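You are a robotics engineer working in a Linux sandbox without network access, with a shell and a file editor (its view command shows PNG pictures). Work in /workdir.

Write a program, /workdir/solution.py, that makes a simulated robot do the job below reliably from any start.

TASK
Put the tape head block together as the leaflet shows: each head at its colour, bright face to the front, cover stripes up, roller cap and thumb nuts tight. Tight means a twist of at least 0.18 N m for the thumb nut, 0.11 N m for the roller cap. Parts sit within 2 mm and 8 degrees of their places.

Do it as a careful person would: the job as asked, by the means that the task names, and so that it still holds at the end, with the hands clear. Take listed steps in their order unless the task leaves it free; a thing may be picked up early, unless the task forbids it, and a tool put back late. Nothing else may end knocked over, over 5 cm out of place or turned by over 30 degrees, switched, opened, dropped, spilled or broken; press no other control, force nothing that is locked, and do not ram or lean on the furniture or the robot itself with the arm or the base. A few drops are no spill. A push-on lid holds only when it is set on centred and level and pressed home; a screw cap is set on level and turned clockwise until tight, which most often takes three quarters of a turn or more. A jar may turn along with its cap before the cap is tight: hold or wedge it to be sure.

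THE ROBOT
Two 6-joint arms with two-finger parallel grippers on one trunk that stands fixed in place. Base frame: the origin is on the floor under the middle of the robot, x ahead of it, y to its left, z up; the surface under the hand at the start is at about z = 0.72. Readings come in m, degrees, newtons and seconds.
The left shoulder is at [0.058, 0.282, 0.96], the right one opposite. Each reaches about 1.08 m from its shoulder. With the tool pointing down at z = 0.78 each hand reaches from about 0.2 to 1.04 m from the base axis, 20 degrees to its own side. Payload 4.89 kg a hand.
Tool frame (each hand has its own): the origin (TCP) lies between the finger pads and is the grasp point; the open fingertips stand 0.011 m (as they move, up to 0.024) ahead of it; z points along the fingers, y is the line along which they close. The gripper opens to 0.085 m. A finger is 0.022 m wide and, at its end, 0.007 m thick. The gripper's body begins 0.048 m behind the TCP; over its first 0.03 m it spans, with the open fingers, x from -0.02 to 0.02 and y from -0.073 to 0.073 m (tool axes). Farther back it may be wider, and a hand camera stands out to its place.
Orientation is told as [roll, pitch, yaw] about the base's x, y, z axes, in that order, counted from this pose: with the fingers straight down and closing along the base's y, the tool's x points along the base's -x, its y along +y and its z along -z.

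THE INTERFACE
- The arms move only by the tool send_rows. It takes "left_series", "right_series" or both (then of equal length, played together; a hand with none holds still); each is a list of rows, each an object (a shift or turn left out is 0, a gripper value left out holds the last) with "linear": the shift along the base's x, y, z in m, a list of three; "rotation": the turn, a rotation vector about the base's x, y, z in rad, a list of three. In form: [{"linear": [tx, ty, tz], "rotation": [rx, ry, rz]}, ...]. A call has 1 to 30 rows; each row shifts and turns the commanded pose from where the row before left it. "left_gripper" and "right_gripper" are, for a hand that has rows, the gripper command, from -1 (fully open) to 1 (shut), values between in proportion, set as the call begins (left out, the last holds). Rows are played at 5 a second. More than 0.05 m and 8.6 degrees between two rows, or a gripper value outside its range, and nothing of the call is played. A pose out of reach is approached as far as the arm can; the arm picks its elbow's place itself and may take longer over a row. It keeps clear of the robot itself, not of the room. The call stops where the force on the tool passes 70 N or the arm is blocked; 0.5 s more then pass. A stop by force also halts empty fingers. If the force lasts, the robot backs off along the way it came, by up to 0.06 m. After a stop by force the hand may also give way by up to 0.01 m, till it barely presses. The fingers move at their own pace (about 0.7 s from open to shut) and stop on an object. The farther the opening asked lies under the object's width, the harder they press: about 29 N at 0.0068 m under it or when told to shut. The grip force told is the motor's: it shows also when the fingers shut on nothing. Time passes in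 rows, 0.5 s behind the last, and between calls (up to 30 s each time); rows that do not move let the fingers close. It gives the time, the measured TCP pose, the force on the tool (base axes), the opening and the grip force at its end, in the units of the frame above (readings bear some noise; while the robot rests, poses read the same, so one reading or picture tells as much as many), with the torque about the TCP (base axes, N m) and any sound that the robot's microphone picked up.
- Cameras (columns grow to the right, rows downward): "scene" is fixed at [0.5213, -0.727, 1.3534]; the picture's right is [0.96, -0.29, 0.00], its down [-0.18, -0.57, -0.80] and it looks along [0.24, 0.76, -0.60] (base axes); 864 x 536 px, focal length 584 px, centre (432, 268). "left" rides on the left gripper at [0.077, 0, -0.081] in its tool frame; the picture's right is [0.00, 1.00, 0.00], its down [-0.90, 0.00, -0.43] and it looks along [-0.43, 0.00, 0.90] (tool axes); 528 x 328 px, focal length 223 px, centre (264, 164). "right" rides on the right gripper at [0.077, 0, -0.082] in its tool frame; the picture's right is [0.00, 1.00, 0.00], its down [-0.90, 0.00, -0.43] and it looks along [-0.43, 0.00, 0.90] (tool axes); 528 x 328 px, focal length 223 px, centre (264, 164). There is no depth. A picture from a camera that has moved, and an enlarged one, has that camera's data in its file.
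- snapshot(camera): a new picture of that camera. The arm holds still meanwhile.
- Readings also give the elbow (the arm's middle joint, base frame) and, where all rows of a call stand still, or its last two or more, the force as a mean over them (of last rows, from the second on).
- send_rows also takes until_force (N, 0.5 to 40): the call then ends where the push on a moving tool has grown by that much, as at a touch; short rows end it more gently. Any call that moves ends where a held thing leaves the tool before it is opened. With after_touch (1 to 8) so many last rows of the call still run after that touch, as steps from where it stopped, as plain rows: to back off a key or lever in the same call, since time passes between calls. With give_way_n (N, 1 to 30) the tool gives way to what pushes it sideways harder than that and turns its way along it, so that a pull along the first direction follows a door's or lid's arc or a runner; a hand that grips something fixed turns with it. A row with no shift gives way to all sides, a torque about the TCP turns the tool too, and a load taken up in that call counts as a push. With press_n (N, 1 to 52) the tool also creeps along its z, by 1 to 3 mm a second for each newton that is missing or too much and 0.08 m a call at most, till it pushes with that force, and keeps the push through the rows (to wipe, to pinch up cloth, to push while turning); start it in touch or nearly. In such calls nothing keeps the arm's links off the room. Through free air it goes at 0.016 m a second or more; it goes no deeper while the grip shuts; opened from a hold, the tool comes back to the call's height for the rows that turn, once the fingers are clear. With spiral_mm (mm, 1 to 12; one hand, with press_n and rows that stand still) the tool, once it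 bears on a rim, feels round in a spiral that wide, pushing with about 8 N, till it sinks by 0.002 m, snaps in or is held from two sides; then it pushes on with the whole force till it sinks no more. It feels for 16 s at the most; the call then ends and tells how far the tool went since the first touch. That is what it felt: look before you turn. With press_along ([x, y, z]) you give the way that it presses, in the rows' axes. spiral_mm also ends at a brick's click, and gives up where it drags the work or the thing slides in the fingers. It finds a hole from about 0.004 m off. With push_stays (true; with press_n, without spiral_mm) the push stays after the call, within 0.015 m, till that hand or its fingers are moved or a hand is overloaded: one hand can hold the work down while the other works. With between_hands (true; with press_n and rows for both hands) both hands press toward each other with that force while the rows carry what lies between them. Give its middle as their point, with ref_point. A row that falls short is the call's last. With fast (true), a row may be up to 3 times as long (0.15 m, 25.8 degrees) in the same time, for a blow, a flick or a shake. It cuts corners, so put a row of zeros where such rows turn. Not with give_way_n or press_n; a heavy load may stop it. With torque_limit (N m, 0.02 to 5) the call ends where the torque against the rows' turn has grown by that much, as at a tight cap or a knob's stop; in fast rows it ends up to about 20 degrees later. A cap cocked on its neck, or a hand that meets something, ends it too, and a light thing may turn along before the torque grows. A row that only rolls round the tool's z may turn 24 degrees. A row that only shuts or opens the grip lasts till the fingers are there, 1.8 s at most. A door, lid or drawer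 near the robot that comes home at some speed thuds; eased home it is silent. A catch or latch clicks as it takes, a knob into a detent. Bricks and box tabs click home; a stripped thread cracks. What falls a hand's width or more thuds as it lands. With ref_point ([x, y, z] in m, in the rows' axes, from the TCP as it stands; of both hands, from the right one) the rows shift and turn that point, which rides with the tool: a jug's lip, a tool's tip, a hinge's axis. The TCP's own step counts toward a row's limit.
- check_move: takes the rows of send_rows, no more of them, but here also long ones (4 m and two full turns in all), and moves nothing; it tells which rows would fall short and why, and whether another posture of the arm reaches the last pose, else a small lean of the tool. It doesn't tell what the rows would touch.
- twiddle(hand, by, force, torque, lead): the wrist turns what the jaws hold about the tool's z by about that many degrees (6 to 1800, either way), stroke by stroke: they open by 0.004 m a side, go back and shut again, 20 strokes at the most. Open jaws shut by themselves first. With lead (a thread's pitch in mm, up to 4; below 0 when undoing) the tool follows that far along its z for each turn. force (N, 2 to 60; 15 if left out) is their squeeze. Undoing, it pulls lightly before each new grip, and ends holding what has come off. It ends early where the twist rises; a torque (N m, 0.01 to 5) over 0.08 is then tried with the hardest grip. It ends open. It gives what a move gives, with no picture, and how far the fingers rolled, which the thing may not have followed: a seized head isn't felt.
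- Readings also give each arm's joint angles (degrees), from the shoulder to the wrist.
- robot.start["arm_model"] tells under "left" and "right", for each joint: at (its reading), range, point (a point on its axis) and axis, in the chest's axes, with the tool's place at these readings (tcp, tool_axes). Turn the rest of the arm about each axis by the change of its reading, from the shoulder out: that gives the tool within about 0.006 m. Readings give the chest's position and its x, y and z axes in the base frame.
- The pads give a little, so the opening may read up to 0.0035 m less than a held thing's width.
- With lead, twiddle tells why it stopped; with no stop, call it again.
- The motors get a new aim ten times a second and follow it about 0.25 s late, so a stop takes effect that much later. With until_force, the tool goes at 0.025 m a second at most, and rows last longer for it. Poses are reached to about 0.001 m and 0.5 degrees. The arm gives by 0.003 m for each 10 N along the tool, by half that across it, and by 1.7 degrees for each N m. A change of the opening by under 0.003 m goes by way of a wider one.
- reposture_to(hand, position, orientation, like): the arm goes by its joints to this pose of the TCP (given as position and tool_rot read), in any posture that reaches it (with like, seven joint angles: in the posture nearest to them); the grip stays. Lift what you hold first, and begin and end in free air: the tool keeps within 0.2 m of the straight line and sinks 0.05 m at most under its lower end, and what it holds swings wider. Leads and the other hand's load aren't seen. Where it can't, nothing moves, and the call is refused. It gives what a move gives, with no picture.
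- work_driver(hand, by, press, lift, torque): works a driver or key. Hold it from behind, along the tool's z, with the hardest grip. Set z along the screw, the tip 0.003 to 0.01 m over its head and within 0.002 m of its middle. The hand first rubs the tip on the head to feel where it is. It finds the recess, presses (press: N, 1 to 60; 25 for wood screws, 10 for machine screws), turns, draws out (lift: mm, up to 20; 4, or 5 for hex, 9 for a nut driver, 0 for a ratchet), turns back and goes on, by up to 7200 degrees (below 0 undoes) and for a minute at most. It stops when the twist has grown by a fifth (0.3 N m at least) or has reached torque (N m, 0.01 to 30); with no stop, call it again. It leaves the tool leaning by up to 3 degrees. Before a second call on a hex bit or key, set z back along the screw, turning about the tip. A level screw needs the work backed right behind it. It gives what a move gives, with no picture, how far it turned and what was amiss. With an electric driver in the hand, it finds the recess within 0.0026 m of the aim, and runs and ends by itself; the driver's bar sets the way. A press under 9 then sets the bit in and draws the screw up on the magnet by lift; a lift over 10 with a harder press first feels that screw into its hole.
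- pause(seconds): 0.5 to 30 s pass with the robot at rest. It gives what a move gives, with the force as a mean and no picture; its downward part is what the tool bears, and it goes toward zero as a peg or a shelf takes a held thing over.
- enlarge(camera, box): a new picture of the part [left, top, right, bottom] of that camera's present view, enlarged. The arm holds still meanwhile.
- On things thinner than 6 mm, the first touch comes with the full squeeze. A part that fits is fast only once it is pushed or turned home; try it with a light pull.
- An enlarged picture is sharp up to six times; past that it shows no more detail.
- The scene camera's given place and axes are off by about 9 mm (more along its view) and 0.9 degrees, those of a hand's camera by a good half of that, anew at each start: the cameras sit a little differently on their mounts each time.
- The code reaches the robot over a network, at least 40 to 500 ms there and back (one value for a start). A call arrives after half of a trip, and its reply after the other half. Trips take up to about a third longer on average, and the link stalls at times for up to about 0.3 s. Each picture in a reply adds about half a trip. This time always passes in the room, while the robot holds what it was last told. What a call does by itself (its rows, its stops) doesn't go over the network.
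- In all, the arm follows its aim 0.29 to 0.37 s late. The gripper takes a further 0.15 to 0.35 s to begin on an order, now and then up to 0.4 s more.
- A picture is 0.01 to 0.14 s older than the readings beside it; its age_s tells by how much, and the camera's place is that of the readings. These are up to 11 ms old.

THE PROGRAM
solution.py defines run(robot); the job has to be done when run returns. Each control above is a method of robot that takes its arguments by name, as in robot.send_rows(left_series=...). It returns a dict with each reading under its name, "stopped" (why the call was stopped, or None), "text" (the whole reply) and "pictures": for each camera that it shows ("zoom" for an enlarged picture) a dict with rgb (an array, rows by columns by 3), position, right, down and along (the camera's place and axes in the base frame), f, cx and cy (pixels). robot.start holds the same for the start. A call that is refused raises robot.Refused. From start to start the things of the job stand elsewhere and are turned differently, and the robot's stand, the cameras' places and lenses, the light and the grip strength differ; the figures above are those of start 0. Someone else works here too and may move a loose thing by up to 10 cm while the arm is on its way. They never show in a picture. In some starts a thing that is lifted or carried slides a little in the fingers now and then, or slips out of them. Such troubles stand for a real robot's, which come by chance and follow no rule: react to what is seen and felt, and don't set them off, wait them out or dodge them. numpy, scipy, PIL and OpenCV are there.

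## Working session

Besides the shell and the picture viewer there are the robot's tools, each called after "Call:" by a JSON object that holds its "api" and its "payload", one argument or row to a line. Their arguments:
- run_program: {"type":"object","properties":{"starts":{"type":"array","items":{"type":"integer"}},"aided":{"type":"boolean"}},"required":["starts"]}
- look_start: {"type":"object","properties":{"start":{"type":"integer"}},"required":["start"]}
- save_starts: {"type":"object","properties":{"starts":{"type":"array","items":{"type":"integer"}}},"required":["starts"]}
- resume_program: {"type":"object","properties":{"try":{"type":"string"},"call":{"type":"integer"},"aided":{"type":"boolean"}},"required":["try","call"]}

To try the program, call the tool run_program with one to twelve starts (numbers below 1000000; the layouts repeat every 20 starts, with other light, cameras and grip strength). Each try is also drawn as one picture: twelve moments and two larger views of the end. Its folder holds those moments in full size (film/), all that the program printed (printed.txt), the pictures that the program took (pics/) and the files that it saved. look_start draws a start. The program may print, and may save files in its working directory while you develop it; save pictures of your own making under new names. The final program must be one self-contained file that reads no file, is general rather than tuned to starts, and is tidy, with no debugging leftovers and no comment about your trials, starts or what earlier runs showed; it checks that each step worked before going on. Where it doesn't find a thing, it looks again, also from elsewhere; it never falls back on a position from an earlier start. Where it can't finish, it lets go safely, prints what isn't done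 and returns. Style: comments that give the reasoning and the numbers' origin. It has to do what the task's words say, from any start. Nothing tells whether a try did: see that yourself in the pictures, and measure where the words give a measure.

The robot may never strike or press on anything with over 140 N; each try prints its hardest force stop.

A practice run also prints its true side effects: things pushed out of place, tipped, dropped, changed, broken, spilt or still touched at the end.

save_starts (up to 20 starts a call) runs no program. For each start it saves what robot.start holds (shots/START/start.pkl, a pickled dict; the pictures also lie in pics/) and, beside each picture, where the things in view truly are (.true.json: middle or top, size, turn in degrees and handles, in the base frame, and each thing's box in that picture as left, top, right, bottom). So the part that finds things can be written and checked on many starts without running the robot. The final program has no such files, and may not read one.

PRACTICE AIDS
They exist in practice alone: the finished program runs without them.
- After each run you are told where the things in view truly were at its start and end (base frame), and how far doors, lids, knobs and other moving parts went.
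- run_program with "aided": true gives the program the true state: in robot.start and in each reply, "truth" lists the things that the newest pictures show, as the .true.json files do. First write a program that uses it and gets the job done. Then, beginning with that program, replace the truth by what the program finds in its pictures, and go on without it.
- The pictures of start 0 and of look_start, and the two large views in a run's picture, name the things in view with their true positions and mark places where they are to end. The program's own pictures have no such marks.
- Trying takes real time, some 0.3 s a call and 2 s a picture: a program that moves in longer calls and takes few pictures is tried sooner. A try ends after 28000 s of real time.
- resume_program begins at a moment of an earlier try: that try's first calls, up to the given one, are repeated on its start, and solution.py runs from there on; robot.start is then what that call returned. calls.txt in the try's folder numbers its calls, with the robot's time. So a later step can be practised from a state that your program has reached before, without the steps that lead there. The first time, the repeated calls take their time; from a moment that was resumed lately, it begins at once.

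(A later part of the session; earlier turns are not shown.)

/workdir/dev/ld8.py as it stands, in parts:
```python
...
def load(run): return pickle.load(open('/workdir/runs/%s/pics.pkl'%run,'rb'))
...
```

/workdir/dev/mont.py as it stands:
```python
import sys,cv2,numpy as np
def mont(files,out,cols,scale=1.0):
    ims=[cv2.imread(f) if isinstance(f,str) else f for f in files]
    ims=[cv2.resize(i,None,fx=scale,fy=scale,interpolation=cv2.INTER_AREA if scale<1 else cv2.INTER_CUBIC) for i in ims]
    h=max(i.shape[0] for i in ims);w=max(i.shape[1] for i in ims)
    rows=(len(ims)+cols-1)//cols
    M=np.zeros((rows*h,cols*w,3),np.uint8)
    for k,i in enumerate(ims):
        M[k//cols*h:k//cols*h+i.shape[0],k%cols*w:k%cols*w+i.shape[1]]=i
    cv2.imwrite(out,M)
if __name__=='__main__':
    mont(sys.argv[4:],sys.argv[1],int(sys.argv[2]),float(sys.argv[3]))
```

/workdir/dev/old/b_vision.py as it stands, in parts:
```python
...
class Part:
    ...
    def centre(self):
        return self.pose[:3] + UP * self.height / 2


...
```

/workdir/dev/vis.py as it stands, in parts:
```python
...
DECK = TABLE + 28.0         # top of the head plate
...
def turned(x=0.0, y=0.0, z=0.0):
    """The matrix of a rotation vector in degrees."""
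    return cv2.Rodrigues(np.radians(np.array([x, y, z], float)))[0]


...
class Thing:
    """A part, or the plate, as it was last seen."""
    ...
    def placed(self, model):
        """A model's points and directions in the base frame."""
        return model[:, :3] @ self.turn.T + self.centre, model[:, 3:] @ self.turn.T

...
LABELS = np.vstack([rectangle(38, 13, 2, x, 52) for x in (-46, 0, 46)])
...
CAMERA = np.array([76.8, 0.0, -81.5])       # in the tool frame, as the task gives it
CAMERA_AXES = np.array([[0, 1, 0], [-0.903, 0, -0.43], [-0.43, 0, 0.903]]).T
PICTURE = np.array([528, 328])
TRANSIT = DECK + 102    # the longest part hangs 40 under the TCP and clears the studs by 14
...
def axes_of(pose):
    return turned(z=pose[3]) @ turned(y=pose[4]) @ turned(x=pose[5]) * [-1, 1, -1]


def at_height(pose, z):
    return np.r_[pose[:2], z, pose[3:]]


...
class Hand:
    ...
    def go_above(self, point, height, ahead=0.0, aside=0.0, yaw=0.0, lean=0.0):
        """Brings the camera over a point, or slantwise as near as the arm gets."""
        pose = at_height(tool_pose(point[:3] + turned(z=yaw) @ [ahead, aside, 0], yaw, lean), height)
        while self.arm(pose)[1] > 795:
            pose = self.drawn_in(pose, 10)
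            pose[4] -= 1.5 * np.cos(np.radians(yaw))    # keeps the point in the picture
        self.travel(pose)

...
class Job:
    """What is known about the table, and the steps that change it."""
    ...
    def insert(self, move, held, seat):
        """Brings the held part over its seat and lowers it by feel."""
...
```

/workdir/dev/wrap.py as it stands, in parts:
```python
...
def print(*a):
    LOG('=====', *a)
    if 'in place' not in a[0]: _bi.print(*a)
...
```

```bash
cd /workdir && cat src/b_vision.py
```

```text
# ------------------------------------------------------------------------------------------
# Pictures
# ------------------------------------------------------------------------------------------

# A true fit of a part finds 70 to 100 per cent of its edges, down to 50 if it lies askew or is
# partly hidden. Chance fits, as on the leaflet's drawings, get up to 63.
CLEAR, DOUBTFUL = 0.66, 0.5


@dataclass
class Lens:
    """What is learnt about one hand camera."""
    offset: np.ndarray      # its given place less the place that the tool's reading implies
    # True mount against the given one: shift (3), turn (3), and focal length in per cent.
    error: np.ndarray = field(default_factory=lambda: np.zeros(7))
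    white: np.ndarray = field(default_factory=lambda: np.ones(3))


class View:
    """One picture with the geometry of the camera that took it."""

    def __init__(self, picture, lens):
        self.lens = lens
        self.rgb = cv2.GaussianBlur(np.asarray(picture["rgb"], np.float32), (0, 0), 0.8)
        self.size = np.array(self.rgb.shape[1::-1])
        self.mask = np.pad(np.ones(self.size[::-1] - 6, np.uint8), 3)   # where edges count
        self.f = picture["f"]
        # Array indices count pixel centres, the camera's data count pixel corners.
        self.middle = np.array([picture["cx"], picture["cy"]]) - 0.5
        axes = np.column_stack([picture[k] for k in ("right", "down", "along")])
        self.given_axes = Rotation.from_matrix(axes).as_matrix()
        self.given_place = 1000 * np.asarray(picture["position"]) - lens.offset

    @cached_property
    def slopes(self):
        return slopes_of(self.rgb)

    def camera(self):
        error = self.lens.error
        return (self.given_place + self.given_axes @ error[:3],
                self.given_axes @ turned(*error[3:6]), self.f * (1 + error[6] / 100))

    @property
    def place(self):
        return self.camera()[0]

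    def project(self, points):
        place, axes, f = self.camera()
        seen = (points - place) @ axes
        return self.middle + f * seen[..., :2] / np.maximum(seen[..., 2:], 1.0)

    def on_level(self, pixel, z):
        """Where the ray through a pixel meets the height z."""
        place, axes, f = self.camera()
        ray = axes @ np.r_[(pixel - self.middle) / f, 1]
        return place + ray * (z - place[2]) / ray[2]

    def shows(self, pixels):
        at = np.clip(np.rint(pixels), 0, self.size - 1).astype(int)
        return self.mask[at[..., 1], at[..., 0]] > 0

    def ignore(self, thing):
        """Keeps the edges of a thing that is accounted for out of further searches."""
        pixels = self.project(thing.points)
        if self.shows(pixels).any():
            hull = cv2.convexHull(pixels.astype(np.int32))
            cv2.fillConvexPoly(self.mask, hull, 0)
            cv2.polylines(self.mask, [hull], True, 0, int(4 / self.pixel_size(thing.centre)) + 1)

    def pixel_size(self, point):
        place, axes, f = self.camera()
        return max(float((point - place) @ axes[:, 2]), 1.0) / f

    def colours(self, points):
        """The colours at these points, with the camera's colour cast taken out."""
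        return sample(self.rgb, self.project(points)[None])[0] / self.lens.white

    def grain(self, around, half, cell):
        """Which way the edges run in a square of 2 * half + 1 cells, as seen from above.

        Directions are told as doubled angles, so it does not matter which side of an edge is
        the brighter; their length goes from 0 (no edge) to 1 (a clear one).
        """
        x, y = np.meshgrid(*[cell / 3 * np.arange(-3 * half, 3 * half + 1)] * 2)
        pixels = self.project(around + np.dstack([x, y, 0 * x]))
        fine = sample(self.rgb, pixels)
        # Taking off a blurred copy leaves the sharp edges, without highlights and shadows.
        gx, gy = slopes_of(fine - cv2.GaussianBlur(fine, (0, 0), 3))
        xx, yy, xy = (gx * gx).sum(2), (gy * gy).sum(2), (gx * gy).sum(2)
        weight = self.shows(pixels) / (xx + yy + 2.5 ** 2)      # weaker slopes are noise
        grain = np.dstack([(xx - yy) * weight, 2 * xy * weight])
        grain = cv2.GaussianBlur(grain, (0, 0), 2)[::3, ::3]
        return grain / (np.linalg.norm(grain, axis=2, keepdims=True) + 0.2)


def slopes_of(image):
    return [cv2.Sobel(image, -1, i, 1 - i, scale=1 / 8) for i in (1, 0)]


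def sample(image, pixels):
    pixels = pixels.astype(np.float32)
    return cv2.remap(image, pixels[..., 0], pixels[..., 1], cv2.INTER_CUBIC,
                     borderMode=cv2.BORDER_REPLICATE)


def search(views, guesses, edges_of, span, cell, rise=0.0):
    """Slides guesses, which differ only in their turn, to where their edges fit best.

    They may move by span to all sides and, with two views, by rise up or down. Returns them
    with the best first.
    """
    around = guesses[0].centre
    heights = np.arange(-rise, rise + 1, 2 * cell) if len(views) > 1 else np.zeros(1)
    steps = int(span / cell)
    half = int(1.25 * np.linalg.norm(edges_of(guesses[0], views[0])[:, :3], axis=1).max() / cell) + 2
    prepared = []
    for view in views:
        eye = view.place - around
        # A thing that stands higher shows farther from the camera's foot.
        shifts = np.rint(np.outer(heights / (heights - eye[2]), eye[:2]) / cell).astype(int)
        margin = np.abs(shifts).max()
        prepared.append((view, eye, shifts + margin,
                         view.grain(around, steps + margin + half, cell)))
    found = []
    for guess in guesses:
        total = 0
        for view, eye, shifts, grain in prepared:
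            points, along = guess.placed(edges_of(guess, view))
            points, along = (p[:, :2] - p[:, 2:] * eye[:2] / eye[2] for p in (points - around, along))
            column, row = np.clip(np.rint(points / cell).astype(int) + half, 0, 2 * half).T
            doubled = 2 * np.arctan2(along[:, 0], -along[:, 1])
            pattern = np.zeros((2 * half + 1, 2 * half + 1, 2), np.float32)
            np.add.at(pattern, (row, column), np.c_[np.cos(doubled), np.sin(doubled)] / len(row))
            score = cv2.matchTemplate(grain, pattern, cv2.TM_CCORR)
            total = total + np.array([score[j:j + 2 * steps + 1, i:i + 2 * steps + 1]
                                      for i, j in shifts]) / len(views)
        level, row, column = np.unravel_index(total.argmax(), total.shape)
        aside = cell * np.array([column - steps, row - steps]) * (1 - heights[level] / eye[2])
        found.append(replace(guess, centre=around + np.r_[aside, heights[level]],
                             quality=float(total.max())))
    return sorted(found, key=lambda thing: -thing.quality)


def find_edges(view, points, along, reach):
    """For each model point, the strongest like-running edge within reach (pixels).

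    Returns the edges' pixels, their normals, and which of them were found.
    """
    pixels = view.project(points)
    tangent = view.project(points + 0.1 * along) - pixels
    tangent /= np.linalg.norm(tangent, axis=1, keepdims=True) + 1e-9
    normal = tangent[:, ::-1] * [1, -1]
    steps = np.arange(-int(2 * reach) - 1, int(2 * reach) + 2) / 2
    across = pixels[:, None] + steps[:, None] * normal[:, None]
    gx, gy = (sample(slope, across) for slope in view.slopes)
    strength, askew = (np.linalg.norm(gx * d[:, :1, None] + gy * d[:, 1:, None], axis=2)
                       for d in (normal, tangent))
    before, here, after = strength[:, :-2], strength[:, 1:-1], strength[:, 2:]
    # A peak of the slope, above the noise (3 grey levels a pixel), within 35 degrees.
    peak = (here >= before) & (here > after) & (here > 3) & (askew[:, 1:-1] < 0.7 * here)
    merit = peak * np.sqrt(here) * np.exp(-0.5 * (steps[1:-1] / reach) ** 2)
    at = np.arange(len(points)), merit.argmax(1)
    bend = np.minimum(before[at] - 2 * here[at] + after[at], -1e-6)
    shift = steps[1:-1][at[1]] + 0.25 * (before[at] - after[at]) / bend
    return pixels + shift[:, None] * normal, normal, peak[at] & view.shows(pixels)


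def align(views, draw, slack, reaches):
    """Finds the values, starting from zeros, for which draw(values, view) lies on the edges.

    slack is how large each value may be expected to be (0: fixed), reaches are the ever smaller
    search distances in mm. Returns the values and the share of the drawn points that have an
    edge within the last of them.
    """
    values, free = np.zeros(len(slack)), np.flatnonzero(slack)
    # Edges are good to about 0.3 pixels, which sets the weight of the first guess.
    pull = np.diag((0.3 / np.asarray(slack, float)[free]) ** 2)

    def observe(reach):
        for view in views:
            points, along = draw(values, view)
            reach_px = np.clip(reach / view.pixel_size(points.mean(0)), 0.9, 60)
            yield (view, reach_px) + find_edges(view, points, along, reach_px)

    def misses(trial):
        return np.concatenate([((view.project(draw(trial, view)[0]) - edge) * normal).sum(1)[found]
                               for view, _, edge, normal, found in seen])

    for reach in reaches[:-1]:
        seen = list(observe(reach))
        scale = np.concatenate([np.full(s[4].sum(), max(s[1] / 3, 0.4)) for s in seen])
        miss = misses(values)
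        slope = np.column_stack([(misses(values + 0.01 * np.eye(len(values))[i]) - miss) / 0.01
                                 for i in free])
        step = np.zeros(len(free))
        for _ in range(4):      # Cauchy weights: stray edges count for little
            weighted = slope.T / (1 + ((miss + slope @ step) / scale) ** 2)
            step = -np.linalg.solve(weighted @ slope + pull, weighted @ miss + pull @ values[free])
        values[free] += step
    return values, float(np.mean(np.concatenate([s[4] for s in observe(reaches[-1])])))


def refine(views, part, rise=0.0, tip=0.0):
    """Fits a part from a rough pose; rise and tip are the doubts about its height and tilt."""
    for reaches in ((2.0, 1.5, 1.0, 1.0), (1.0, 0.7, 0.5, 0.4)):
        models = {view: part.edges(view) for view in views}
        change, quality = align(views, lambda v, view: part.nudged(v).placed(models[view]),
                                (5, 5, rise, tip, tip, 3), reaches)
        part = replace(part.nudged(change), quality=quality)
    return part


def tint_of(views, part):
    """The paint on a part. Colour ratios outlast dim light and a good deal of glare."""
    inner = np.vstack([part.centre + share * (part.points - part.centre) for share in (0.5, 0.8)])
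    colours = np.vstack([view.colours(inner) for view in views])
    red, green, blue = np.log(np.maximum(colours, 0) + 5).T
    # Even with its bright face up, a head shows its paint on a fifth of these points.
    shares = {"blue": np.mean(blue - red > 0.3), "": 0.17,
              "red": np.mean((red - green > 0.4) & (red - green > 2 * (green - blue)))}
    return max(shares, key=shares.get)


def resting_turns(shape, fallen):
    """The ways in which a part may rest: upright, or after a fall on any of its sides."""
    rests = [(0, 0)]
    if fallen and not shape.reversible:
        rests += [(180, 0)]
    if shape is HEAD and fallen:
        rests += [(90, 0), (-90, 0), (0, 90), (0, -90)]
    elif not shape.period and (fallen or shape is TUBE):    # the slim pillars topple easily
        rests += [(90, 0)]
    turns = []
    for rest in rests:
        period = shape.period or (1 if rest[0] != 90 else 180 if shape.reversible else 360)
        # In steps that move the part's ends by about 2.5 mm.
        turns += [turned(z=yaw) @ turned(*rest) for yaw in np.arange(0, period, 290 / max(shape.size))]
    return turns


def best_fit(views, guesses, span, rise=0.0, tip=0.0):
    """The best of the guesses at a part, after they were slid into place and refined."""
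    cell = max(0.8, 2 * views[0].pixel_size(guesses[0].centre))
    rough = search(views, guesses, Thing.edges, span, cell, rise)
    rough = rough[:5] + [part for part in rough[5:] if part.turn is guesses[0].turn]
    # Once more, now with the size and perspective that go with the place found.
    rough = [search(views, [part], Thing.edges, 8 * cell, cell, 2 * cell)[0] for part in rough]
    return max((refine(views, part, rise, tip) for part in rough + guesses[:1]),
               key=lambda part: evidence(views, part))


def soundness(views, part):
    """A fit's quality, marked down if one of its sides lacks edges.

    Long straight lines, as on a board or the leaflet, fit a lying part on two sides only.
    """
    outwards, founds = [], []
    for view in views:
        points, along = part.placed(part.edges(view))
        reach = max(0.6 / view.pixel_size(part.centre), 0.9)
        edge, normal, found = find_edges(view, points, along, reach)
        normal *= np.sign((normal * (edge - view.project(part.centre))).sum(1, keepdims=True))
        outwards.append(normal[view.shows(edge)])
        founds.append(found[view.shows(edge)])
    sides = ring(1, n=24)[:, :2] @ np.vstack(outwards).T > 0.7      # quarters of a turn
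    shares = ((sides & np.concatenate(founds)).sum(1) + 0.25) / (sides.sum(1) + 1)
    return min(part.quality, shares.min() + 0.3)


def evidence(views, part):
    """Edges found beyond chance. Of two models that fit, the one that explains more wins."""
    count = sum(len(part.edges(view)) for view in views)
    return ((part.quality + soundness(views, part)) / 2 - 0.3) * count ** 0.5


def detect(views, kind, around, span, rise=0.0, fallen=False):
    """The best fit of a part of this kind near a place."""
    guesses = [Thing(around, turn, kind) for turn in resting_turns(kind.shape, fallen)]
    return best_fit(views, guesses, span, rise)


def propped(views, part):
    """The same part, or a clearly better fit of it as leaning on something."""
    guesses = [replace(part, turn=turned(x, y) @ turn) for x, y in product((-24, -8, 8, 24), repeat=2)
               for turn in resting_turns(part.kind.shape, True)]
    other = best_fit(views, guesses, 10, 20, 10)
    guesses = [other.nudged([0, 0, 0, 4 * x, 4 * y, 1.5 * z])
               for x, y, z in product(range(-2, 3), repeat=3)]
    other = best_fit(views, guesses, 8, 6, 5)
    return other if soundness(views, other) > soundness(views, part) + 0.12 else part


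def identify(views, kind, around, span, fallen):
    """The part of this kind's shape that two views show near a place, or None.

    A shape may also fit a part of another kind quite well, but the right one then does better.
    """
    part = detect(views, kind, around, span, span, fallen)
    if fallen and soundness(views, part) < 0.72:
        part = propped(views, part)
    tint = tint_of(views, part)
    painted = {other.shape: other for other in KINDS if other.tint == tint}
    if soundness(views, part) < DOUBTFUL or kind.shape not in painted:
        return None
    for shape in set(painted) - {kind.shape, STRIP}:
        rival = detect(views, painted[shape], part.centre, 6, 6, fallen)
        if (kind is not COVER and np.linalg.norm(rival.centre - part.centre) < 12
                and evidence(views, rival) > evidence(views, part)):
            return None
    return replace(part, kind=painted[kind.shape], quality=soundness(views, part))


def fit_plate(view, plate, reach):
    """The plate's pose from a guess; the flat, sharply printed labels have the last word."""
    for model, reaches in ((PLATE, (reach, 3, 2, 2)), (LABELS, (1.5, 1.0, 0.6, 0.4))):
        change, quality = align([view], lambda v, _: plate.nudged(v).placed(model),
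                                (30, 30, 0, 0, 0, 20), reaches)
        plate = replace(plate.nudged(change), quality=quality)
    return plate


def find_plate(view):
    """The plate's pose without any guess."""
    middle = view.on_level(view.size / 2, DECK)
    guesses = [Thing(middle, turned(z=yaw)) for yaw in range(0, 360, 2)]
    return max((fit_plate(view, plate.nudged([0, 0, 0, 0, 0, flip]), 6) for flip in (0, 180)
                for plate in search([view], guesses, lambda *_: PLATE, 200, 2.5)[:4]),
               key=lambda plate: plate.quality)


def calibrate(views, rough):
    """Fits a camera's mount together with the plate's pose, from views on all sides."""
    lens, labels = views[0].lens, rough.placed(LABELS)[0].mean(0)
    anchor = views[0].project(labels)

    def draw(values, _):
        lens.error = error + values[6:]
        return plate.nudged(values).placed(model)

    # The task gives about 5 mm (more along the view) and 0.5 degrees for a hand camera's
    # mount. That is enough to mistake one edge for the next, so the fit starts from many sides.
    slack = (30, 30, 0, 0, 0, 10, 5, 5, 8, 0.5, 0.5, 0.5, 0.1)
    fits = []
    for shift in product(range(-12, 13, 6), range(-12, 13, 6), (-9, 9)):
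        lens.error = np.r_[shift, np.zeros(4)]
        plate = replace(rough, centre=rough.centre + views[0].on_level(anchor, DECK) - labels)
        for model, reaches in ((PLATE, (7, 6, 5, 4, 3, 2, 2)), (LABELS, (1.5, 1, 0.6, 0.6, 0.5))):
            error = lens.error
            change, quality = align(views, draw, slack, reaches)
            plate = replace(plate.nudged(change), quality=quality)
        fits.append((plate, lens.error))
    plate, lens.error = max(fits, key=lambda fit: fit[0].quality)
    # The plate is plain aluminium: its bare front half shows the camera's colour cast.
    bare = plate.placed(rectangle(120, 20, 4, -30, -20))[0]
    colours = np.array([np.median(view.colours(bare), 0) * lens.white for view in views])
    lens.white = np.median(colours / colours.mean(1, keepdims=True), 0)
    return plate


def bare_table(view, plate):
    """A function that tells, for places (x, y), how far around them the table is bare."""
    x, y = np.arange(400, 900, 4.0), np.arange(-500, 500, 4.0)
    grid = np.stack(np.broadcast_arrays(x[:, None], y, TABLE), axis=2)
    pixels = view.project(grid)
    # Logarithms make the limits hold in any light. Shadows are soft and change the hue little.
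    image = np.log(np.maximum(sample(view.rgb, pixels), 0) + 10)
    hue = image - image.mean(2, keepdims=True)
    bare = view.shows(pixels) & ~on_plate(plate, grid)
    bare &= np.linalg.norm(np.dstack(slopes_of(image)), axis=2) < 0.07
    usual = np.median(hue[bare & on_plate(plate, grid, 60)], 0)
    bare &= np.linalg.norm(hue - usual, axis=2) < 0.07
    room = 4 * cv2.distanceTransform(np.pad(bare[1:-1, 1:-1], 1).astype(np.uint8), cv2.DIST_L2, 5)
    return RegularGridInterpolator((x, y), room.astype(float), bounds_error=False, fill_value=0)
```

```bash
cd /workdir && cat src/d_plan.py; cat dev/spy.py dev/wrap.py dev/ld8.py dev/sub.py dev/ctx.sh; ls runs
```

```text
# ------------------------------------------------------------------------------------------
# Planning: which hand takes a part, how, and where to
# ------------------------------------------------------------------------------------------

PAD = 11.0          # half a finger's width
SLACK = 10.0        # the fingers open this much wider than the part
YAWS = range(-180, 180, 15)
# A quarter turn of the lean stands a part up. The range is lopsided, since beyond -35 degrees
# the camera would come down to the table.
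TIP_LEANS = (55, -35)
CRASH = 1000.0      # the cost of a pose in which the gripper would touch something


@dataclass(frozen=True, eq=False)
class Grip:
    hand: Hand
    part: Thing
    pose: np.ndarray
    width: float
    cost: float


@dataclass(frozen=True, eq=False)
class Move:
    grip: Grip
    goal: Thing
    cost: float

    @property
    def pose(self):
        return carried(self.grip.pose, self.grip.part, self.goal)


def cheapest(moves):
    return min((move for move in moves if move), key=lambda move: move.cost, default=None)


def gripper_boxes(width):
    """The gripper around a part, as the low and high corners of boxes in the tool's x, |y|, z."""
    tip, pad, opened = fingertips(width), width / 2, (width + SLACK) / 2
    return np.array([((-PAD, pad, tip - 18), (PAD, opened + 8, tip)),       # pads
                     ((-13, pad, tip - 37), (13, opened + 15, tip - 18)),   # fingers
                     ((-20, pad, -78), (20, opened + 40, tip - 39)),        # knuckles
                     ((-45, -45, -290), (45, 45, -75)),                     # body and wrist
                     ((30, -28, -115), (110, 28, -50))])                    # camera


def ways_to_hold(part):
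    """Tool yaws and widths for a level part, each with a cost for not using its proper sides."""
    size = part.kind.shape.size
    if part.looks_round:
        return [(yaw, size[0], 0) for yaw in YAWS]
    return [(bearing(axis) + quarter, size[k], 15 * (k > 0)) for k, axis in enumerate(part.turn.T)
            for quarter in (-90, 90) if abs(axis[2]) < 0.5 and size[k] + SLACK < 85]


def grip_pose(part, yaw, lean, width, bare, ups=(UP,)):
    """The tool pose that leaves so much of the part bare below the pads, for each way up."""
    corner = PAD * (np.cos(np.radians(lean)) + abs(np.sin(np.radians(lean))))
    pad = part.centre + sum(up * (((part.points - part.centre) @ up).min() + bare + corner)
                            for up in ups)
    along = axes_of(tool_pose(pad, yaw, lean))[:, 2]
    return tool_pose(pad - (fingertips(width) - PAD) * along, yaw, lean)


class Planner:
    """Plans the moves of one part among the plate and other things, given as arrays of points."""

    def __init__(self, hands, plate, others, room):
        self.hands, self.plate, self.room = hands, plate, room
        self.tops = np.vstack([plate.placed(FIXTURES)[0]] + others)
        # The hand comes from above, so all that is below a thing is in the way too. The points
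        # begin 2 lower, because heights need less margin than places.
        points = np.vstack([self.tops - UP * drop for drop in range(2, 80, 7)])
        self.obstacles = points[points[:, 2] > TABLE]

    def cost(self, hand, pose, width):
        strain = max(hand.strain(pose), hand.strain(at_height(pose, TRANSIT)))
        strain += 2 * self.hands.index(hand)        # the first one is at work already
        near = self.obstacles[apart(self.obstacles, pose) < 160]
        if strain == np.inf or not len(near):
            return strain
        points = (near - pose[:3]) @ axes_of(pose)
        points[:, 1] = np.abs(points[:, 1])
        gap = min(np.maximum(low - points, points - high).max(1).min()
                  for low, high in gripper_boxes(width))
        return strain + 20 * max(3 - gap, 0) + CRASH * (gap < 0.5)

    def grips(self, part, leans, bare):
        grips = []
        for (yaw, width, extra), lean in product(ways_to_hold(part), leans):
            pose = grip_pose(part, yaw, lean, width, bare)
            grips += [Grip(hand, part, pose, width, extra + self.cost(hand, pose, width))
                      for hand in self.hands]
        return [grip for grip in grips if grip.cost < np.inf]

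    def carry(self, grips, goals):
        """The cheapest move with one of the grips to one of the goals."""
        best = None
        for grip in sorted(grips, key=lambda grip: grip.cost):
            for goal in goals if not best or grip.cost < best.cost else ():
                cost = self.cost(grip.hand, carried(grip.pose, grip.part, goal), grip.width)
                best = cheapest([best, cost < CRASH and Move(grip, goal, grip.cost + cost)])
        return best

    def to_seat(self, part, seat):
        """The move into the seat, if the part is upright and one hand reaches both places."""
        if part.tilt > 5:
            return None
        part, goal, shape = part.levelled(), seat.filled(self.plate), part.kind.shape
        # A leaning tool reaches farther, but screwing needs the tool along the thread.
        grips = self.grips(part, (0,) if seat.thread else (0, -13, -26, 15), shape.bare)
        grips = [grip for grip in grips if grip.cost < CRASH]
        if not shape.period:    # a round part: only the best yaw of each hand and lean matters
            goal = replace(goal, turn=part.turn)
            grips.sort(key=lambda grip: -grip.cost)
            grips = {(grip.hand, grip.pose[4]): grip for grip in grips}.values()
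        yaws = np.arange(0, 360, shape.period) if shape.period else YAWS
        return self.carry(grips, [goal.nudged([0, 0, 0, 0, 0, yaw]) for yaw in yaws])

    def tip(self, part):
        """A quarter turn towards upright, if the part lies on a bare piece of the table."""
        if part.kind is COVER or self.room(part.centre[:2]) < 25 or part.foot > TABLE + 3:
            return None
        part, moves = part.levelled(), []
        for (yaw, width, _), (first, last) in product(ways_to_hold(part), (TIP_LEANS, TIP_LEANS[::-1])):
            turn = (last - first) * turned(z=yaw)[:, 1]
            goal = part.nudged(np.r_[0, 0, 0, turn]).standing_at(at_height(part.centre, TABLE))
            if goal.tilt < part.tilt - 45:
                pose = grip_pose(part, yaw, first, width, 1.5, (UP, turned(*turn)[2]))
                grips = [Grip(hand, part, pose, width, self.cost(hand, pose, width))
                         for hand in self.hands]
                moves.append(self.carry([grip for grip in grips if grip.cost < CRASH], [goal]))
        return cheapest(moves)

    def aside(self, part, seat, grip=None):
        """The move to a bare spot from which the part can be tipped or taken to its seat.

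        A part that is hemmed in gets the least bad grip; the hand then feels its way down.
        """
        part = part.levelled()
        heights = {1.0, max(min(7, part.centre[2] - part.foot - 3), 1.0)}  # 7 clears a head frame
        grips = [grip] if grip else [replace(grip, cost=grip.cost + bare) for bare in heights
                                     for grip in self.grips(part, (0, -13, -26, 15), bare)]
        spots = np.array(list(product(range(460, 800, 30), range(-330, 331, 30), [TABLE])))
        # The roomier and the nearer to the middle of the table's front, the better.
        merit = np.minimum(self.room(spots[:, :2]), 70) - apart(spots, np.array([560, 0])) / 8
        for spot in spots[np.argsort(-merit)[:60]]:
            goals = [part.nudged([0, 0, 0, 0, 0, yaw]).standing_at(spot) for yaw in YAWS]
            goals = [goal for goal in goals if self.is_free(goal)]
            moves = []
            for group in [goals] if part.looks_round else [[goal] for goal in goals]:
                onward = group and (self.to_seat(group[0], seat) or self.tip(group[0]))
                move = onward and self.carry(grips, group)
                moves.append(move and replace(move, cost=move.cost + onward.cost))
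            if any(moves):
                return cheapest(moves)
        return None

    def is_free(self, goal):
        outline = goal.points[::8]
        return (self.room(outline[:, :2]).min() > 15
                and apart(outline[:, None], self.tops[::4]).min() > 30)


# ---- development only -------------------------------------------------------------------
import time as _time, pickle as _pickle, builtins as _bi, traceback as _tb
np.set_printoptions(suppress=True, precision=2, linewidth=200)
def LOG(*a):
    with open('trace.txt', 'a') as f: _bi.print(*a, file=f)
class Spy:
    def __init__(s, r):
        s._r = r; s.start = r.start; s.Refused = r.Refused; s.n = 0; s.pics = []; s.truth = r.start.get('truth'); s.cpu = _time.process_time()
    def __getattr__(s, name):
        f = getattr(s._r, name)
        def g(**k):
            cpu = _time.process_time() - s.cpu
            s.n += 1
            h = k.get('hand') or k.get('camera') or ('left' if 'left_series' in k else 'right')
            kk = {a: (round(b, 3) if isinstance(b, float) else b) for a, b in k.items() if not a.endswith('series') and a not in ('hand', 'camera')}
            try: r = f(**k)
            except Exception as e:
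                LOG('#%d' % s.n, name, h, kk, 'REFUSED', e); raise
            if r.get('truth') is not None: s.truth = r['truth']
            c = ' cpu %.1f' % cpu if cpu > 0.5 else ''
            if name in ('snapshot', 'enlarge'):
                p = dict(list(r['pictures'].values())[0]); p['hand'] = h; p['call'] = s.n; p['truth'] = r.get('truth')
                p['png'] = cv2.imencode('.png', np.ascontiguousarray(np.asarray(p.pop('rgb'))[:, :, ::-1]))[1].tobytes()
                s.pics.append(p); LOG('#%d' % s.n, 'PIC', len(s.pics) - 1, h, kk.get('box', ''), c)
            elif name == 'check_move':
                LOG('#%d' % s.n, name, h, r['text'])
            else:
                x = [l for l in r['text'].split('\n') if l and not l.startswith(('left_', 'right_', 'time_s', 'chest', 'taken', 'left joints', 'right joints')) and 'of its own' not in l]
                rows = k.get(h + '_series')
                d = '' if rows is None else '%dr %s' % (len(rows), np.round(1000 * np.sum([q.get('linear', [0, 0, 0]) for q in rows], 0), 1))
                LOG('#%d' % s.n, '' if name == 'send_rows' else name, h[0].upper(), d, kk or '', '->', np.round(1000 * np.array(r[h + '_position']), 1), r[h + '_tool_rot'][::-1], 'F', r.get(h + '_mean force', r[h + '_ft_force']), 'M', r[h + '_moment'], 'w %.1f/%.0f' % (1000 * r[h + '_opening'], r[h + '_grip_force']), 't', r['time_s'], c, ('STOP ' + str(r['stopped'])) if r['stopped'] else '', x or '',
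                    {a: b for a, b in r.items() if not a.startswith(('left_', 'right_', 'time_s', 'chest', 'text', 'stopped', 'pictures', 'truth'))} or '')
            s.cpu = _time.process_time()
            return r
        return g
    def save(s, extra=None): _pickle.dump((s.pics, extra), open('pics.pkl', 'wb'))


# ---- development only -------------------------------------------------------------------
def _T(t): return None if t is None else '%s %s yaw %.1f %s q%.2f' % (t.kind.name if t.kind else 'plate', np.round(t.centre, 1), t.yaw, 'tilt %.0f' % t.tilt if t.kind else '', t.quality)
def _wrap(owner, name, after):
    f = owner[name] if isinstance(owner, dict) else getattr(owner, name)
    def g(*a, **k):
        r = f(*a, **k); LOG('  >', name, after(r, *a)); return r
    if isinstance(owner, dict): owner[name] = g
    else: setattr(owner, name, g)
_wrap(globals(), 'identify', lambda r, v, k, around, *a: '%s at %s -> %s' % (k.name, np.round(around), _T(r)))
_wrap(globals(), 'calibrate', lambda r, v, *a: '%s %s' % (_T(r), v[0].lens.error))
_wrap(Job, 'measure_plate', lambda r, s: _T(s.plate))
_wrap(Job, 'in_fingers', lambda r, *a: '%s q%.2f' % (r.centre, r.quality))
_wrap(Job, 'scan', lambda r, *a: ' | '.join('%s %.0f,%.0f q%.2f' % (t.kind.name, *t.centre[:2], t.quality) for t, _ in r[:14]))
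_wrap(Seat, 'holds', lambda r, s, pl, p: '%s %s d%s q%.2f' % (r, s.kind.name, p.centre - s.filled(pl).centre, p.quality))
_bf = best_fit
def best_fit(views, guesses, *a):
    r = _bf(views, guesses, *a)
    if a == (8,): LOG('  > near', r.centre - guesses[0].centre, 'yaw %.1f q%.2f' % (wrap(r.yaw - guesses[0].yaw), r.quality))
    return r
_feel = Hand.feel
def _f(s, z, force):
    r = _feel(s, z, force); LOG('  > feel', force, r, '%.1f' % (s.pose[2] - z)); return r
Hand.feel = _f
def print(*a):
    LOG('=====', *a)
    if 'in place' not in a[0]: _bi.print(*a)
_jobs = []; _init = Job.__init__
def _i(s, r): _init(s, r); _jobs.append(s)
Job.__init__ = _i
_run = run
def run(robot):
    robot = Spy(robot)
    if robot.start['time_s'] > 0: return experiment(robot)
    try: _run(robot)
    except Exception: LOG(_tb.format_exc()); raise
    finally: robot.save({h.side: (h.lens.offset, h.lens.error, h.lens.white) for j in _jobs for h in (j.hand, j.idle)})
import sys,pickle,cv2,numpy as np,functools
sys.path.insert(0,'/workdir/dev')
from vis import *
from mont import mont
from ids import events
np.set_printoptions(suppress=True, precision=2, linewidth=200)
@functools.lru_cache(4)
def load(run): return pickle.load(open('/workdir/runs/%s/pics.pkl'%run,'rb'))
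def view(run,i):
    L,ex=load(run); p=dict(L[i]); bgr=cv2.imdecode(np.frombuffer(p['png'],np.uint8),1); p['rgb']=bgr[:,:,::-1]
    v=View(p,Lens(*ex[p['hand']])); v.bgr=bgr; return v
def draw(v,*things,txt=''):
    a=v.bgr.copy()
    for t in things:
        if t is None: continue
        for x,y in v.project(t.placed(t.edges(v))[0]): cv2.circle(a,(int(round(x)),int(round(y))),1,(0,255,0),-1)
    cv2.putText(a,txt,(4,20),0,0.7,(0,255,0),2); return a
def T(t): return None if t is None else '%s %s yaw %.1f %s q%.2f' % (t.kind.name if t.kind else 'plate', np.round(t.centre, 1), t.yaw, 'tilt %.0f' % t.tilt if t.kind else '', t.quality)
KIND={k.name:k for k in KINDS}
def sub(f,pairs):
    s=open(f).read()
    for a,b in pairs:
        assert s.count(a)==1,(f,a,s.count(a))
        s=s.replace(a,b)
    open(f,'w').write(s)
#!/bin/bash
# ctx.sh RUN pattern before after [nth]
python3 /workdir/dev/tr.py /workdir/runs/$1/trace.txt > /tmp/ctx.txt
n=$(grep -n "$2" /tmp/ctx.txt | sed -n "${5:-1}p" | cut -d: -f1); sed -n "$((n-$3)),$((n+$4))p" /tmp/ctx.txt | sed -E 's/ M \[[^]]*\]//; s/  +/ /g' | cut -c1-${W:-300}; echo ------
002_start19
003_start19
004_start19
004_start7
005_start11
005_start16
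005_start17
005_start18
005_start21
005_start32
005_start5
005_start7
006_start11
006_start15
006_start6
006_start7
007_start1
007_start10
007_start12
007_start13
007_start14
007_start2
007_start3
007_start4
007_start8
007_start9
008_start1
008_start16
008_start17
008_start3
009_start17
010_start17
011_start100
011_start102
011_start104
011_start105
011_start106
011_start108
011_start110
011_start111
011_start114
011_start115
011_start118
011_start119
```

```bash
cd /workdir && cat dev/t_plan.py | head -40; ls shots | tr '\n' ' '
```

```text
import sys; sys.path.insert(0,'/workdir/dev')
from ld7 import *
K={k.name:k for k in KINDS}
class R: pass
for s in eval(sys.argv[1]):
    T={}
    for f in glob.glob(f'/workdir/shots/{s}/pics/*.true.json'):
        J=json.load(open(f)); J=J if isinstance(J,list) else J.get('things',J)
        for t in J: T[(t['name'],tuple(t['centre']))]=t
    r=R(); r.start=pickle.load(open(f'shots/{s}/start.pkl','rb')); job=Job(r)
    for t in T.values():
        c=1000*np.array(t['centre'])
        if t['name']=='head plate': job.plate=Thing(at_height(c,DECK),turned(z=t['yaw']))
        if t['name'] in K: job.loose.append(Thing(c,turned(z=t['yaw']+90*(t['name']=='head cover'))@turned(t.get('tilt',0)),K[t['name']]))
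    x,y=np.arange(400,900,4.),np.arange(-500,500,4.); g=np.stack(np.broadcast_arrays(x[:,None],y,TABLE),2)
    bare=~on_plate(job.plate,g,10)&(g[...,0]>job.plate.centre[0]-275)
    for p in job.loose:
        for q in p.points[::10]: bare&=apart(g,q)>(10 if p.kind is PILLAR else 40)
    job.room=RegularGridInterpolator((x,y),4.*cv2.distanceTransform(bare.astype(np.uint8),cv2.DIST_L2,5).astype(float),bounds_error=False,fill_value=0)
    out=[]; t0=time.time()
    for seat in SEATS:
        c=[p for p in job.loose if p.kind is seat.kind]
        if not c: out.append('?'); job.done.append(seat); continue
        part=min(c,key=lambda p:apart(p.centre,seat.filled(job.plate).centre)); o=''
        for i in range(6):
            m=job.planner(part).to_seat(part,seat); w=''
            if not m: m=job.planner(part).tip(part); w='TIP'
            if not m: m=job.detour(part,seat); w='ASIDE'
            o+=f"{w}{m.grip.hand.side[0].upper()}"+(f"({m.grip.pose[3]:.0f},{m.pose[3]:.0f},l{m.grip.pose[4]:.0f},w{m.grip.width},c{m.cost:.0f})" if w or m.cost>12 or m.grip.pose[4] else '')+(f"@{m.goal.centre[0]:.0f},{m.goal.centre[1]:.0f}" if w=='ASIDE' else '')
            job.loose.remove(part)
            if not w: break
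            part=m.goal; job.loose.append(part)
        job.done.append(seat); out.append(seat.kind.name.split()[-1][:2]+':'+o)
    print(s,*out,f'{time.time()-t0:.0f}s')
0 1 10 11 12 13 14 15 16 17 18 19 2 3 4 5 6 7 8 9 
```

```bash
cd /workdir && cat > dev/t_station.py <<'E'
import sys; sys.path.insert(0,'/workdir/dev')
from ld7 import *
class R: pass
for s in range(20):
    T={}
    for f in glob.glob(f'/workdir/shots/{s}/pics/*.true.json'):
        J=json.load(open(f)); J=J if isinstance(J,list) else J.get('things',J)
        for t in J: T[(t['name'],tuple(t['centre']))]=t
    r=R(); r.start=pickle.load(open(f'shots/{s}/start.pkl','rb')); job=Job(r)
    for t in T.values():
        c=1000*np.array(t['centre'])
        if t['name']=='head plate': pl=Thing(at_height(c,DECK),turned(z=t['yaw']))
    o=[]
    for h in (job.hand,job.idle):
        got=[]; h.travel=got.append
        h.go_above(pl.centre+pl.turn@[0,62,0],TRANSIT+30,40,30*h.sign)
        p=got[0]; cam=p[:3]+axes_of(p)@CAMERA; c=(cam-pl.centre)@pl.turn
        seen=((pl.placed(LABELS)[0]-p[:3])@axes_of(p)-CAMERA)@CAMERA_AXES; px=PICTURE/2+223*seen[:,:2]/seen[:,2:]
        o.append('%s cam %s lean %.0f hid %.1f rows %s'%(h.side[0],c.round(),p[4],39+(39-c[1])*36/(c[2]-36),np.r_[px.min(0),px.max(0)].round()))
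    print(s,pl.centre.round(),round(pl.yaw),*o)
E
python3 dev/t_station.py
```

```text
0 [742.  45. 748.] 13 l cam [-29. 100. 214.] lean 0 hid 26.7 rows [191.  23. 246. 165.] r cam [-43.  41. 214.] lean 0 hid 38.6 rows [264.  23. 303. 165.]
1 [715.   4. 748.] -92 l cam [-29.  24. 214.] lean 0 hid 42.0 rows [159.  80. 303. 100.] r cam [ 31.  26. 214.] lean 0 hid 41.6 rows [226.  80. 369. 100.]
2 [689. 131. 748.] -90 l cam [-30.  25. 214.] lean 0 hid 41.8 rows [159.  83. 303.  98.] r cam [ 36.  15. 211.] lean -2 hid 43.9 rows [232.  88. 375. 103.]
3 [754. 109. 748.] 15 l cam [-28. 101. 214.] lean 0 hid 26.5 rows [189.  24. 248. 165.] r cam [-66.  36. 209.] lean -3 hid 39.7 rows [276.  37. 315. 172.]
4 [769.  84. 748.] 140 l cam [ 47.  63. 214.] lean 0 hid 34.2 rows [198.  45. 291. 159.] r cam [  9. 109. 214.] lean 0 hid 24.9 rows [256.  45. 361. 159.]
5 [ 766. -113.  748.] 11 l cam [-30.  98. 214.] lean 0 hid 26.9 rows [193.  22. 244. 165.] r cam [-42.  40. 214.] lean 0 hid 38.9 rows [266.  22. 301. 165.]
6 [727.  41. 748.] 173 l cam [ 40.  37. 214.] lean 0 hid 39.5 rows [232.  21. 257. 165.] r cam [ 33.  96. 214.] lean 0 hid 27.4 rows [288.  21. 330. 165.]
7 [721.  76. 748.] -177 l cam [ 35.  30. 213.] lean 0 hid 40.8 rows [227.  18. 254. 164.] r cam [ 38.  90. 213.] lean 0 hid 28.6 rows [299.  18. 317. 164.]
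8 [758. -40. 748.] -139 l cam [ 17.  -7. 209.] lean -3 hid 48.5 rows [170.  42. 277. 156.] r cam [ 47.  60. 214.] lean 0 hid 34.6 rows [254.  28. 347. 147.]
9 [777.  87. 748.] -156 l cam [ 21.  20. 214.] lean 0 hid 42.9 rows [200.  19. 274. 157.] r cam [ 46.  74. 214.] lean 0 hid 31.8 rows [273.  19. 332. 157.]
10 [752.  78. 748.] -20 l cam [-45.  78. 214.] lean 0 hid 31.2 rows [199.  18. 250. 159.] r cam [-40.   3. 209.] lean -3 hid 46.4 rows [268.  31. 337. 167.]
11 [ 759. -126.  748.] -178 l cam [ 74.   5. 205.] lean -6 hid 46.3 rows [199.  43. 232. 176.] r cam [ 38.  91. 213.] lean 0 hid 28.5 rows [298.  19. 318. 164.]
12 [732.  67. 748.] -166 l cam [ 28.  24. 213.] lean 0 hid 42.0 rows [213.  17. 265. 161.] r cam [ 43.  82. 213.] lean 0 hid 30.2 rows [286.  17. 323. 161.]
13 [723.  48. 748.] -63 l cam [-43.  43. 214.] lean 0 hid 38.2 rows [166.  49. 293. 128.] r cam [ 10.   4. 211.] lean -2 hid 46.2 rows [234.  56. 368. 133.]
14 [743. 104. 748.] -160 l cam [ 24.  21. 214.] lean 0 hid 42.6 rows [205.  18. 271. 159.] r cam [ 45.  78. 214.] lean 0 hid 31.2 rows [278.  18. 329. 159.]
15 [747.  58. 748.] -170 l cam [ 31.  26. 214.] lean 0 hid 41.6 rows [218.  17. 261. 162.] r cam [ 41.  85. 214.] lean 0 hid 29.6 rows [292.  17. 318. 162.]
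16 [745. -14. 748.] -76 l cam [-38.  34. 214.] lean 0 hid 40.1 rows [161.  65. 299. 114.] r cam [ 20.  19. 214.] lean 0 hid 43.0 rows [225.  65. 367. 114.]
17 [764.  41. 748.] 76 l cam [ 20. 105. 214.] lean 0 hid 25.6 rows [160.  88. 297. 134.] r cam [-38.  90. 214.] lean 0 hid 28.6 rows [225.  88. 358. 134.]
18 [756.   3. 748.] -170 l cam [ 31.  26. 214.] lean 0 hid 41.6 rows [218.  17. 261. 162.] r cam [ 41.  85. 214.] lean 0 hid 29.6 rows [292.  17. 318. 162.]
19 [730. 104. 748.] -170 l cam [ 31.  26. 214.] lean 0 hid 41.6 rows [218.  17. 261. 162.] r cam [ 41.  85. 214.] lean 0 hid 29.6 rows [292.  17. 318. 162.]
```

```bash
cd /workdir && grep -h "> measure_plate" runs/00[5-8]*/trace.txt runs/011*/trace.txt | sed -E 's/.*q([0-9.]+)$/\1/' | sort -n | awk '{a[NR]=$1} END{print NR; for(i=1;i<=30;i++) printf "%s ",a[i]; print ""; print a[int(NR/10)],a[int(NR/2)]}'; grep "> measure_plate" runs/00[5-8]*/trace.txt runs/011*/trace.txt | grep -E "q0\.[0-8]" | cut -c1-120 | head -20
```

```text
346
0.61 0.61 0.62 0.80 0.80 0.80 0.80 0.80 0.80 0.80 0.80 0.80 0.80 0.80 0.80 0.81 0.81 0.82 0.82 0.83 0.86 0.89 0.90 0.91 0.91 0.91 0.91 0.91 0.91 0.91 
0.91 1.00
runs/011_start110/trace.txt:  > measure_plate plate [751.6  78.9 748. ] yaw -19.8  q0.62
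runs/011_start110/trace.txt:  > measure_plate plate [751.4  78.9 748. ] yaw -19.8  q0.61
runs/011_start110/trace.txt:  > measure_plate plate [751.3  79.1 748. ] yaw -19.8  q0.61
runs/011_start111/trace.txt:  > measure_plate plate [ 759.1 -125.9  748. ] yaw -178.2  q0.89
runs/011_start114/trace.txt:  > measure_plate plate [746.7 110.  748. ] yaw -160.0  q0.81
runs/011_start114/trace.txt:  > measure_plate plate [746.5 110.1 748. ] yaw -160.0  q0.80
runs/011_start114/trace.txt:  > measure_plate plate [746.7 110.  748. ] yaw -160.0  q0.86
runs/011_start114/trace.txt:  > measure_plate plate [746.6 110.1 748. ] yaw -160.0  q0.80
runs/011_start114/trace.txt:  > measure_plate plate [746.6 110.1 748. ] yaw -160.0  q0.80
runs/011_start114/trace.txt:  > measure_plate plate [746.6 110.2 748. ] yaw -160.0  q0.80
runs/011_start114/trace.txt:  > measure_plate plate [746.6 110.  748. ] yaw -160.0  q0.80
runs/011_start114/trace.txt:  > measure_plate plate [746.5 110.  748. ] yaw -160.0  q0.80
runs/011_start114/trace.txt:  > measure_plate plate [746.7 110.1 748. ] yaw -160.0  q0.80
runs/011_start114/trace.txt:  > measure_plate plate [746.5 110.  748. ] yaw -159.9  q0.81
runs/011_start114/trace.txt:  > measure_plate plate [745.9 111.1 748. ] yaw -159.5  q0.82
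runs/011_start114/trace.txt:  > measure_plate plate [746.3 111.2 748. ] yaw -159.5  q0.82
runs/011_start114/trace.txt:  > measure_plate plate [746.3 111.5 748. ] yaw -159.2  q0.83
runs/011_start114/trace.txt:  > measure_plate plate [746.  111.7 748. ] yaw -159.2  q0.80
runs/011_start114/trace.txt:  > measure_plate plate [745.6 112.1 748. ] yaw -159.0  q0.80
runs/011_start114/trace.txt:  > measure_plate plate [745.8 112.2 748. ] yaw -159.0  q0.80
```

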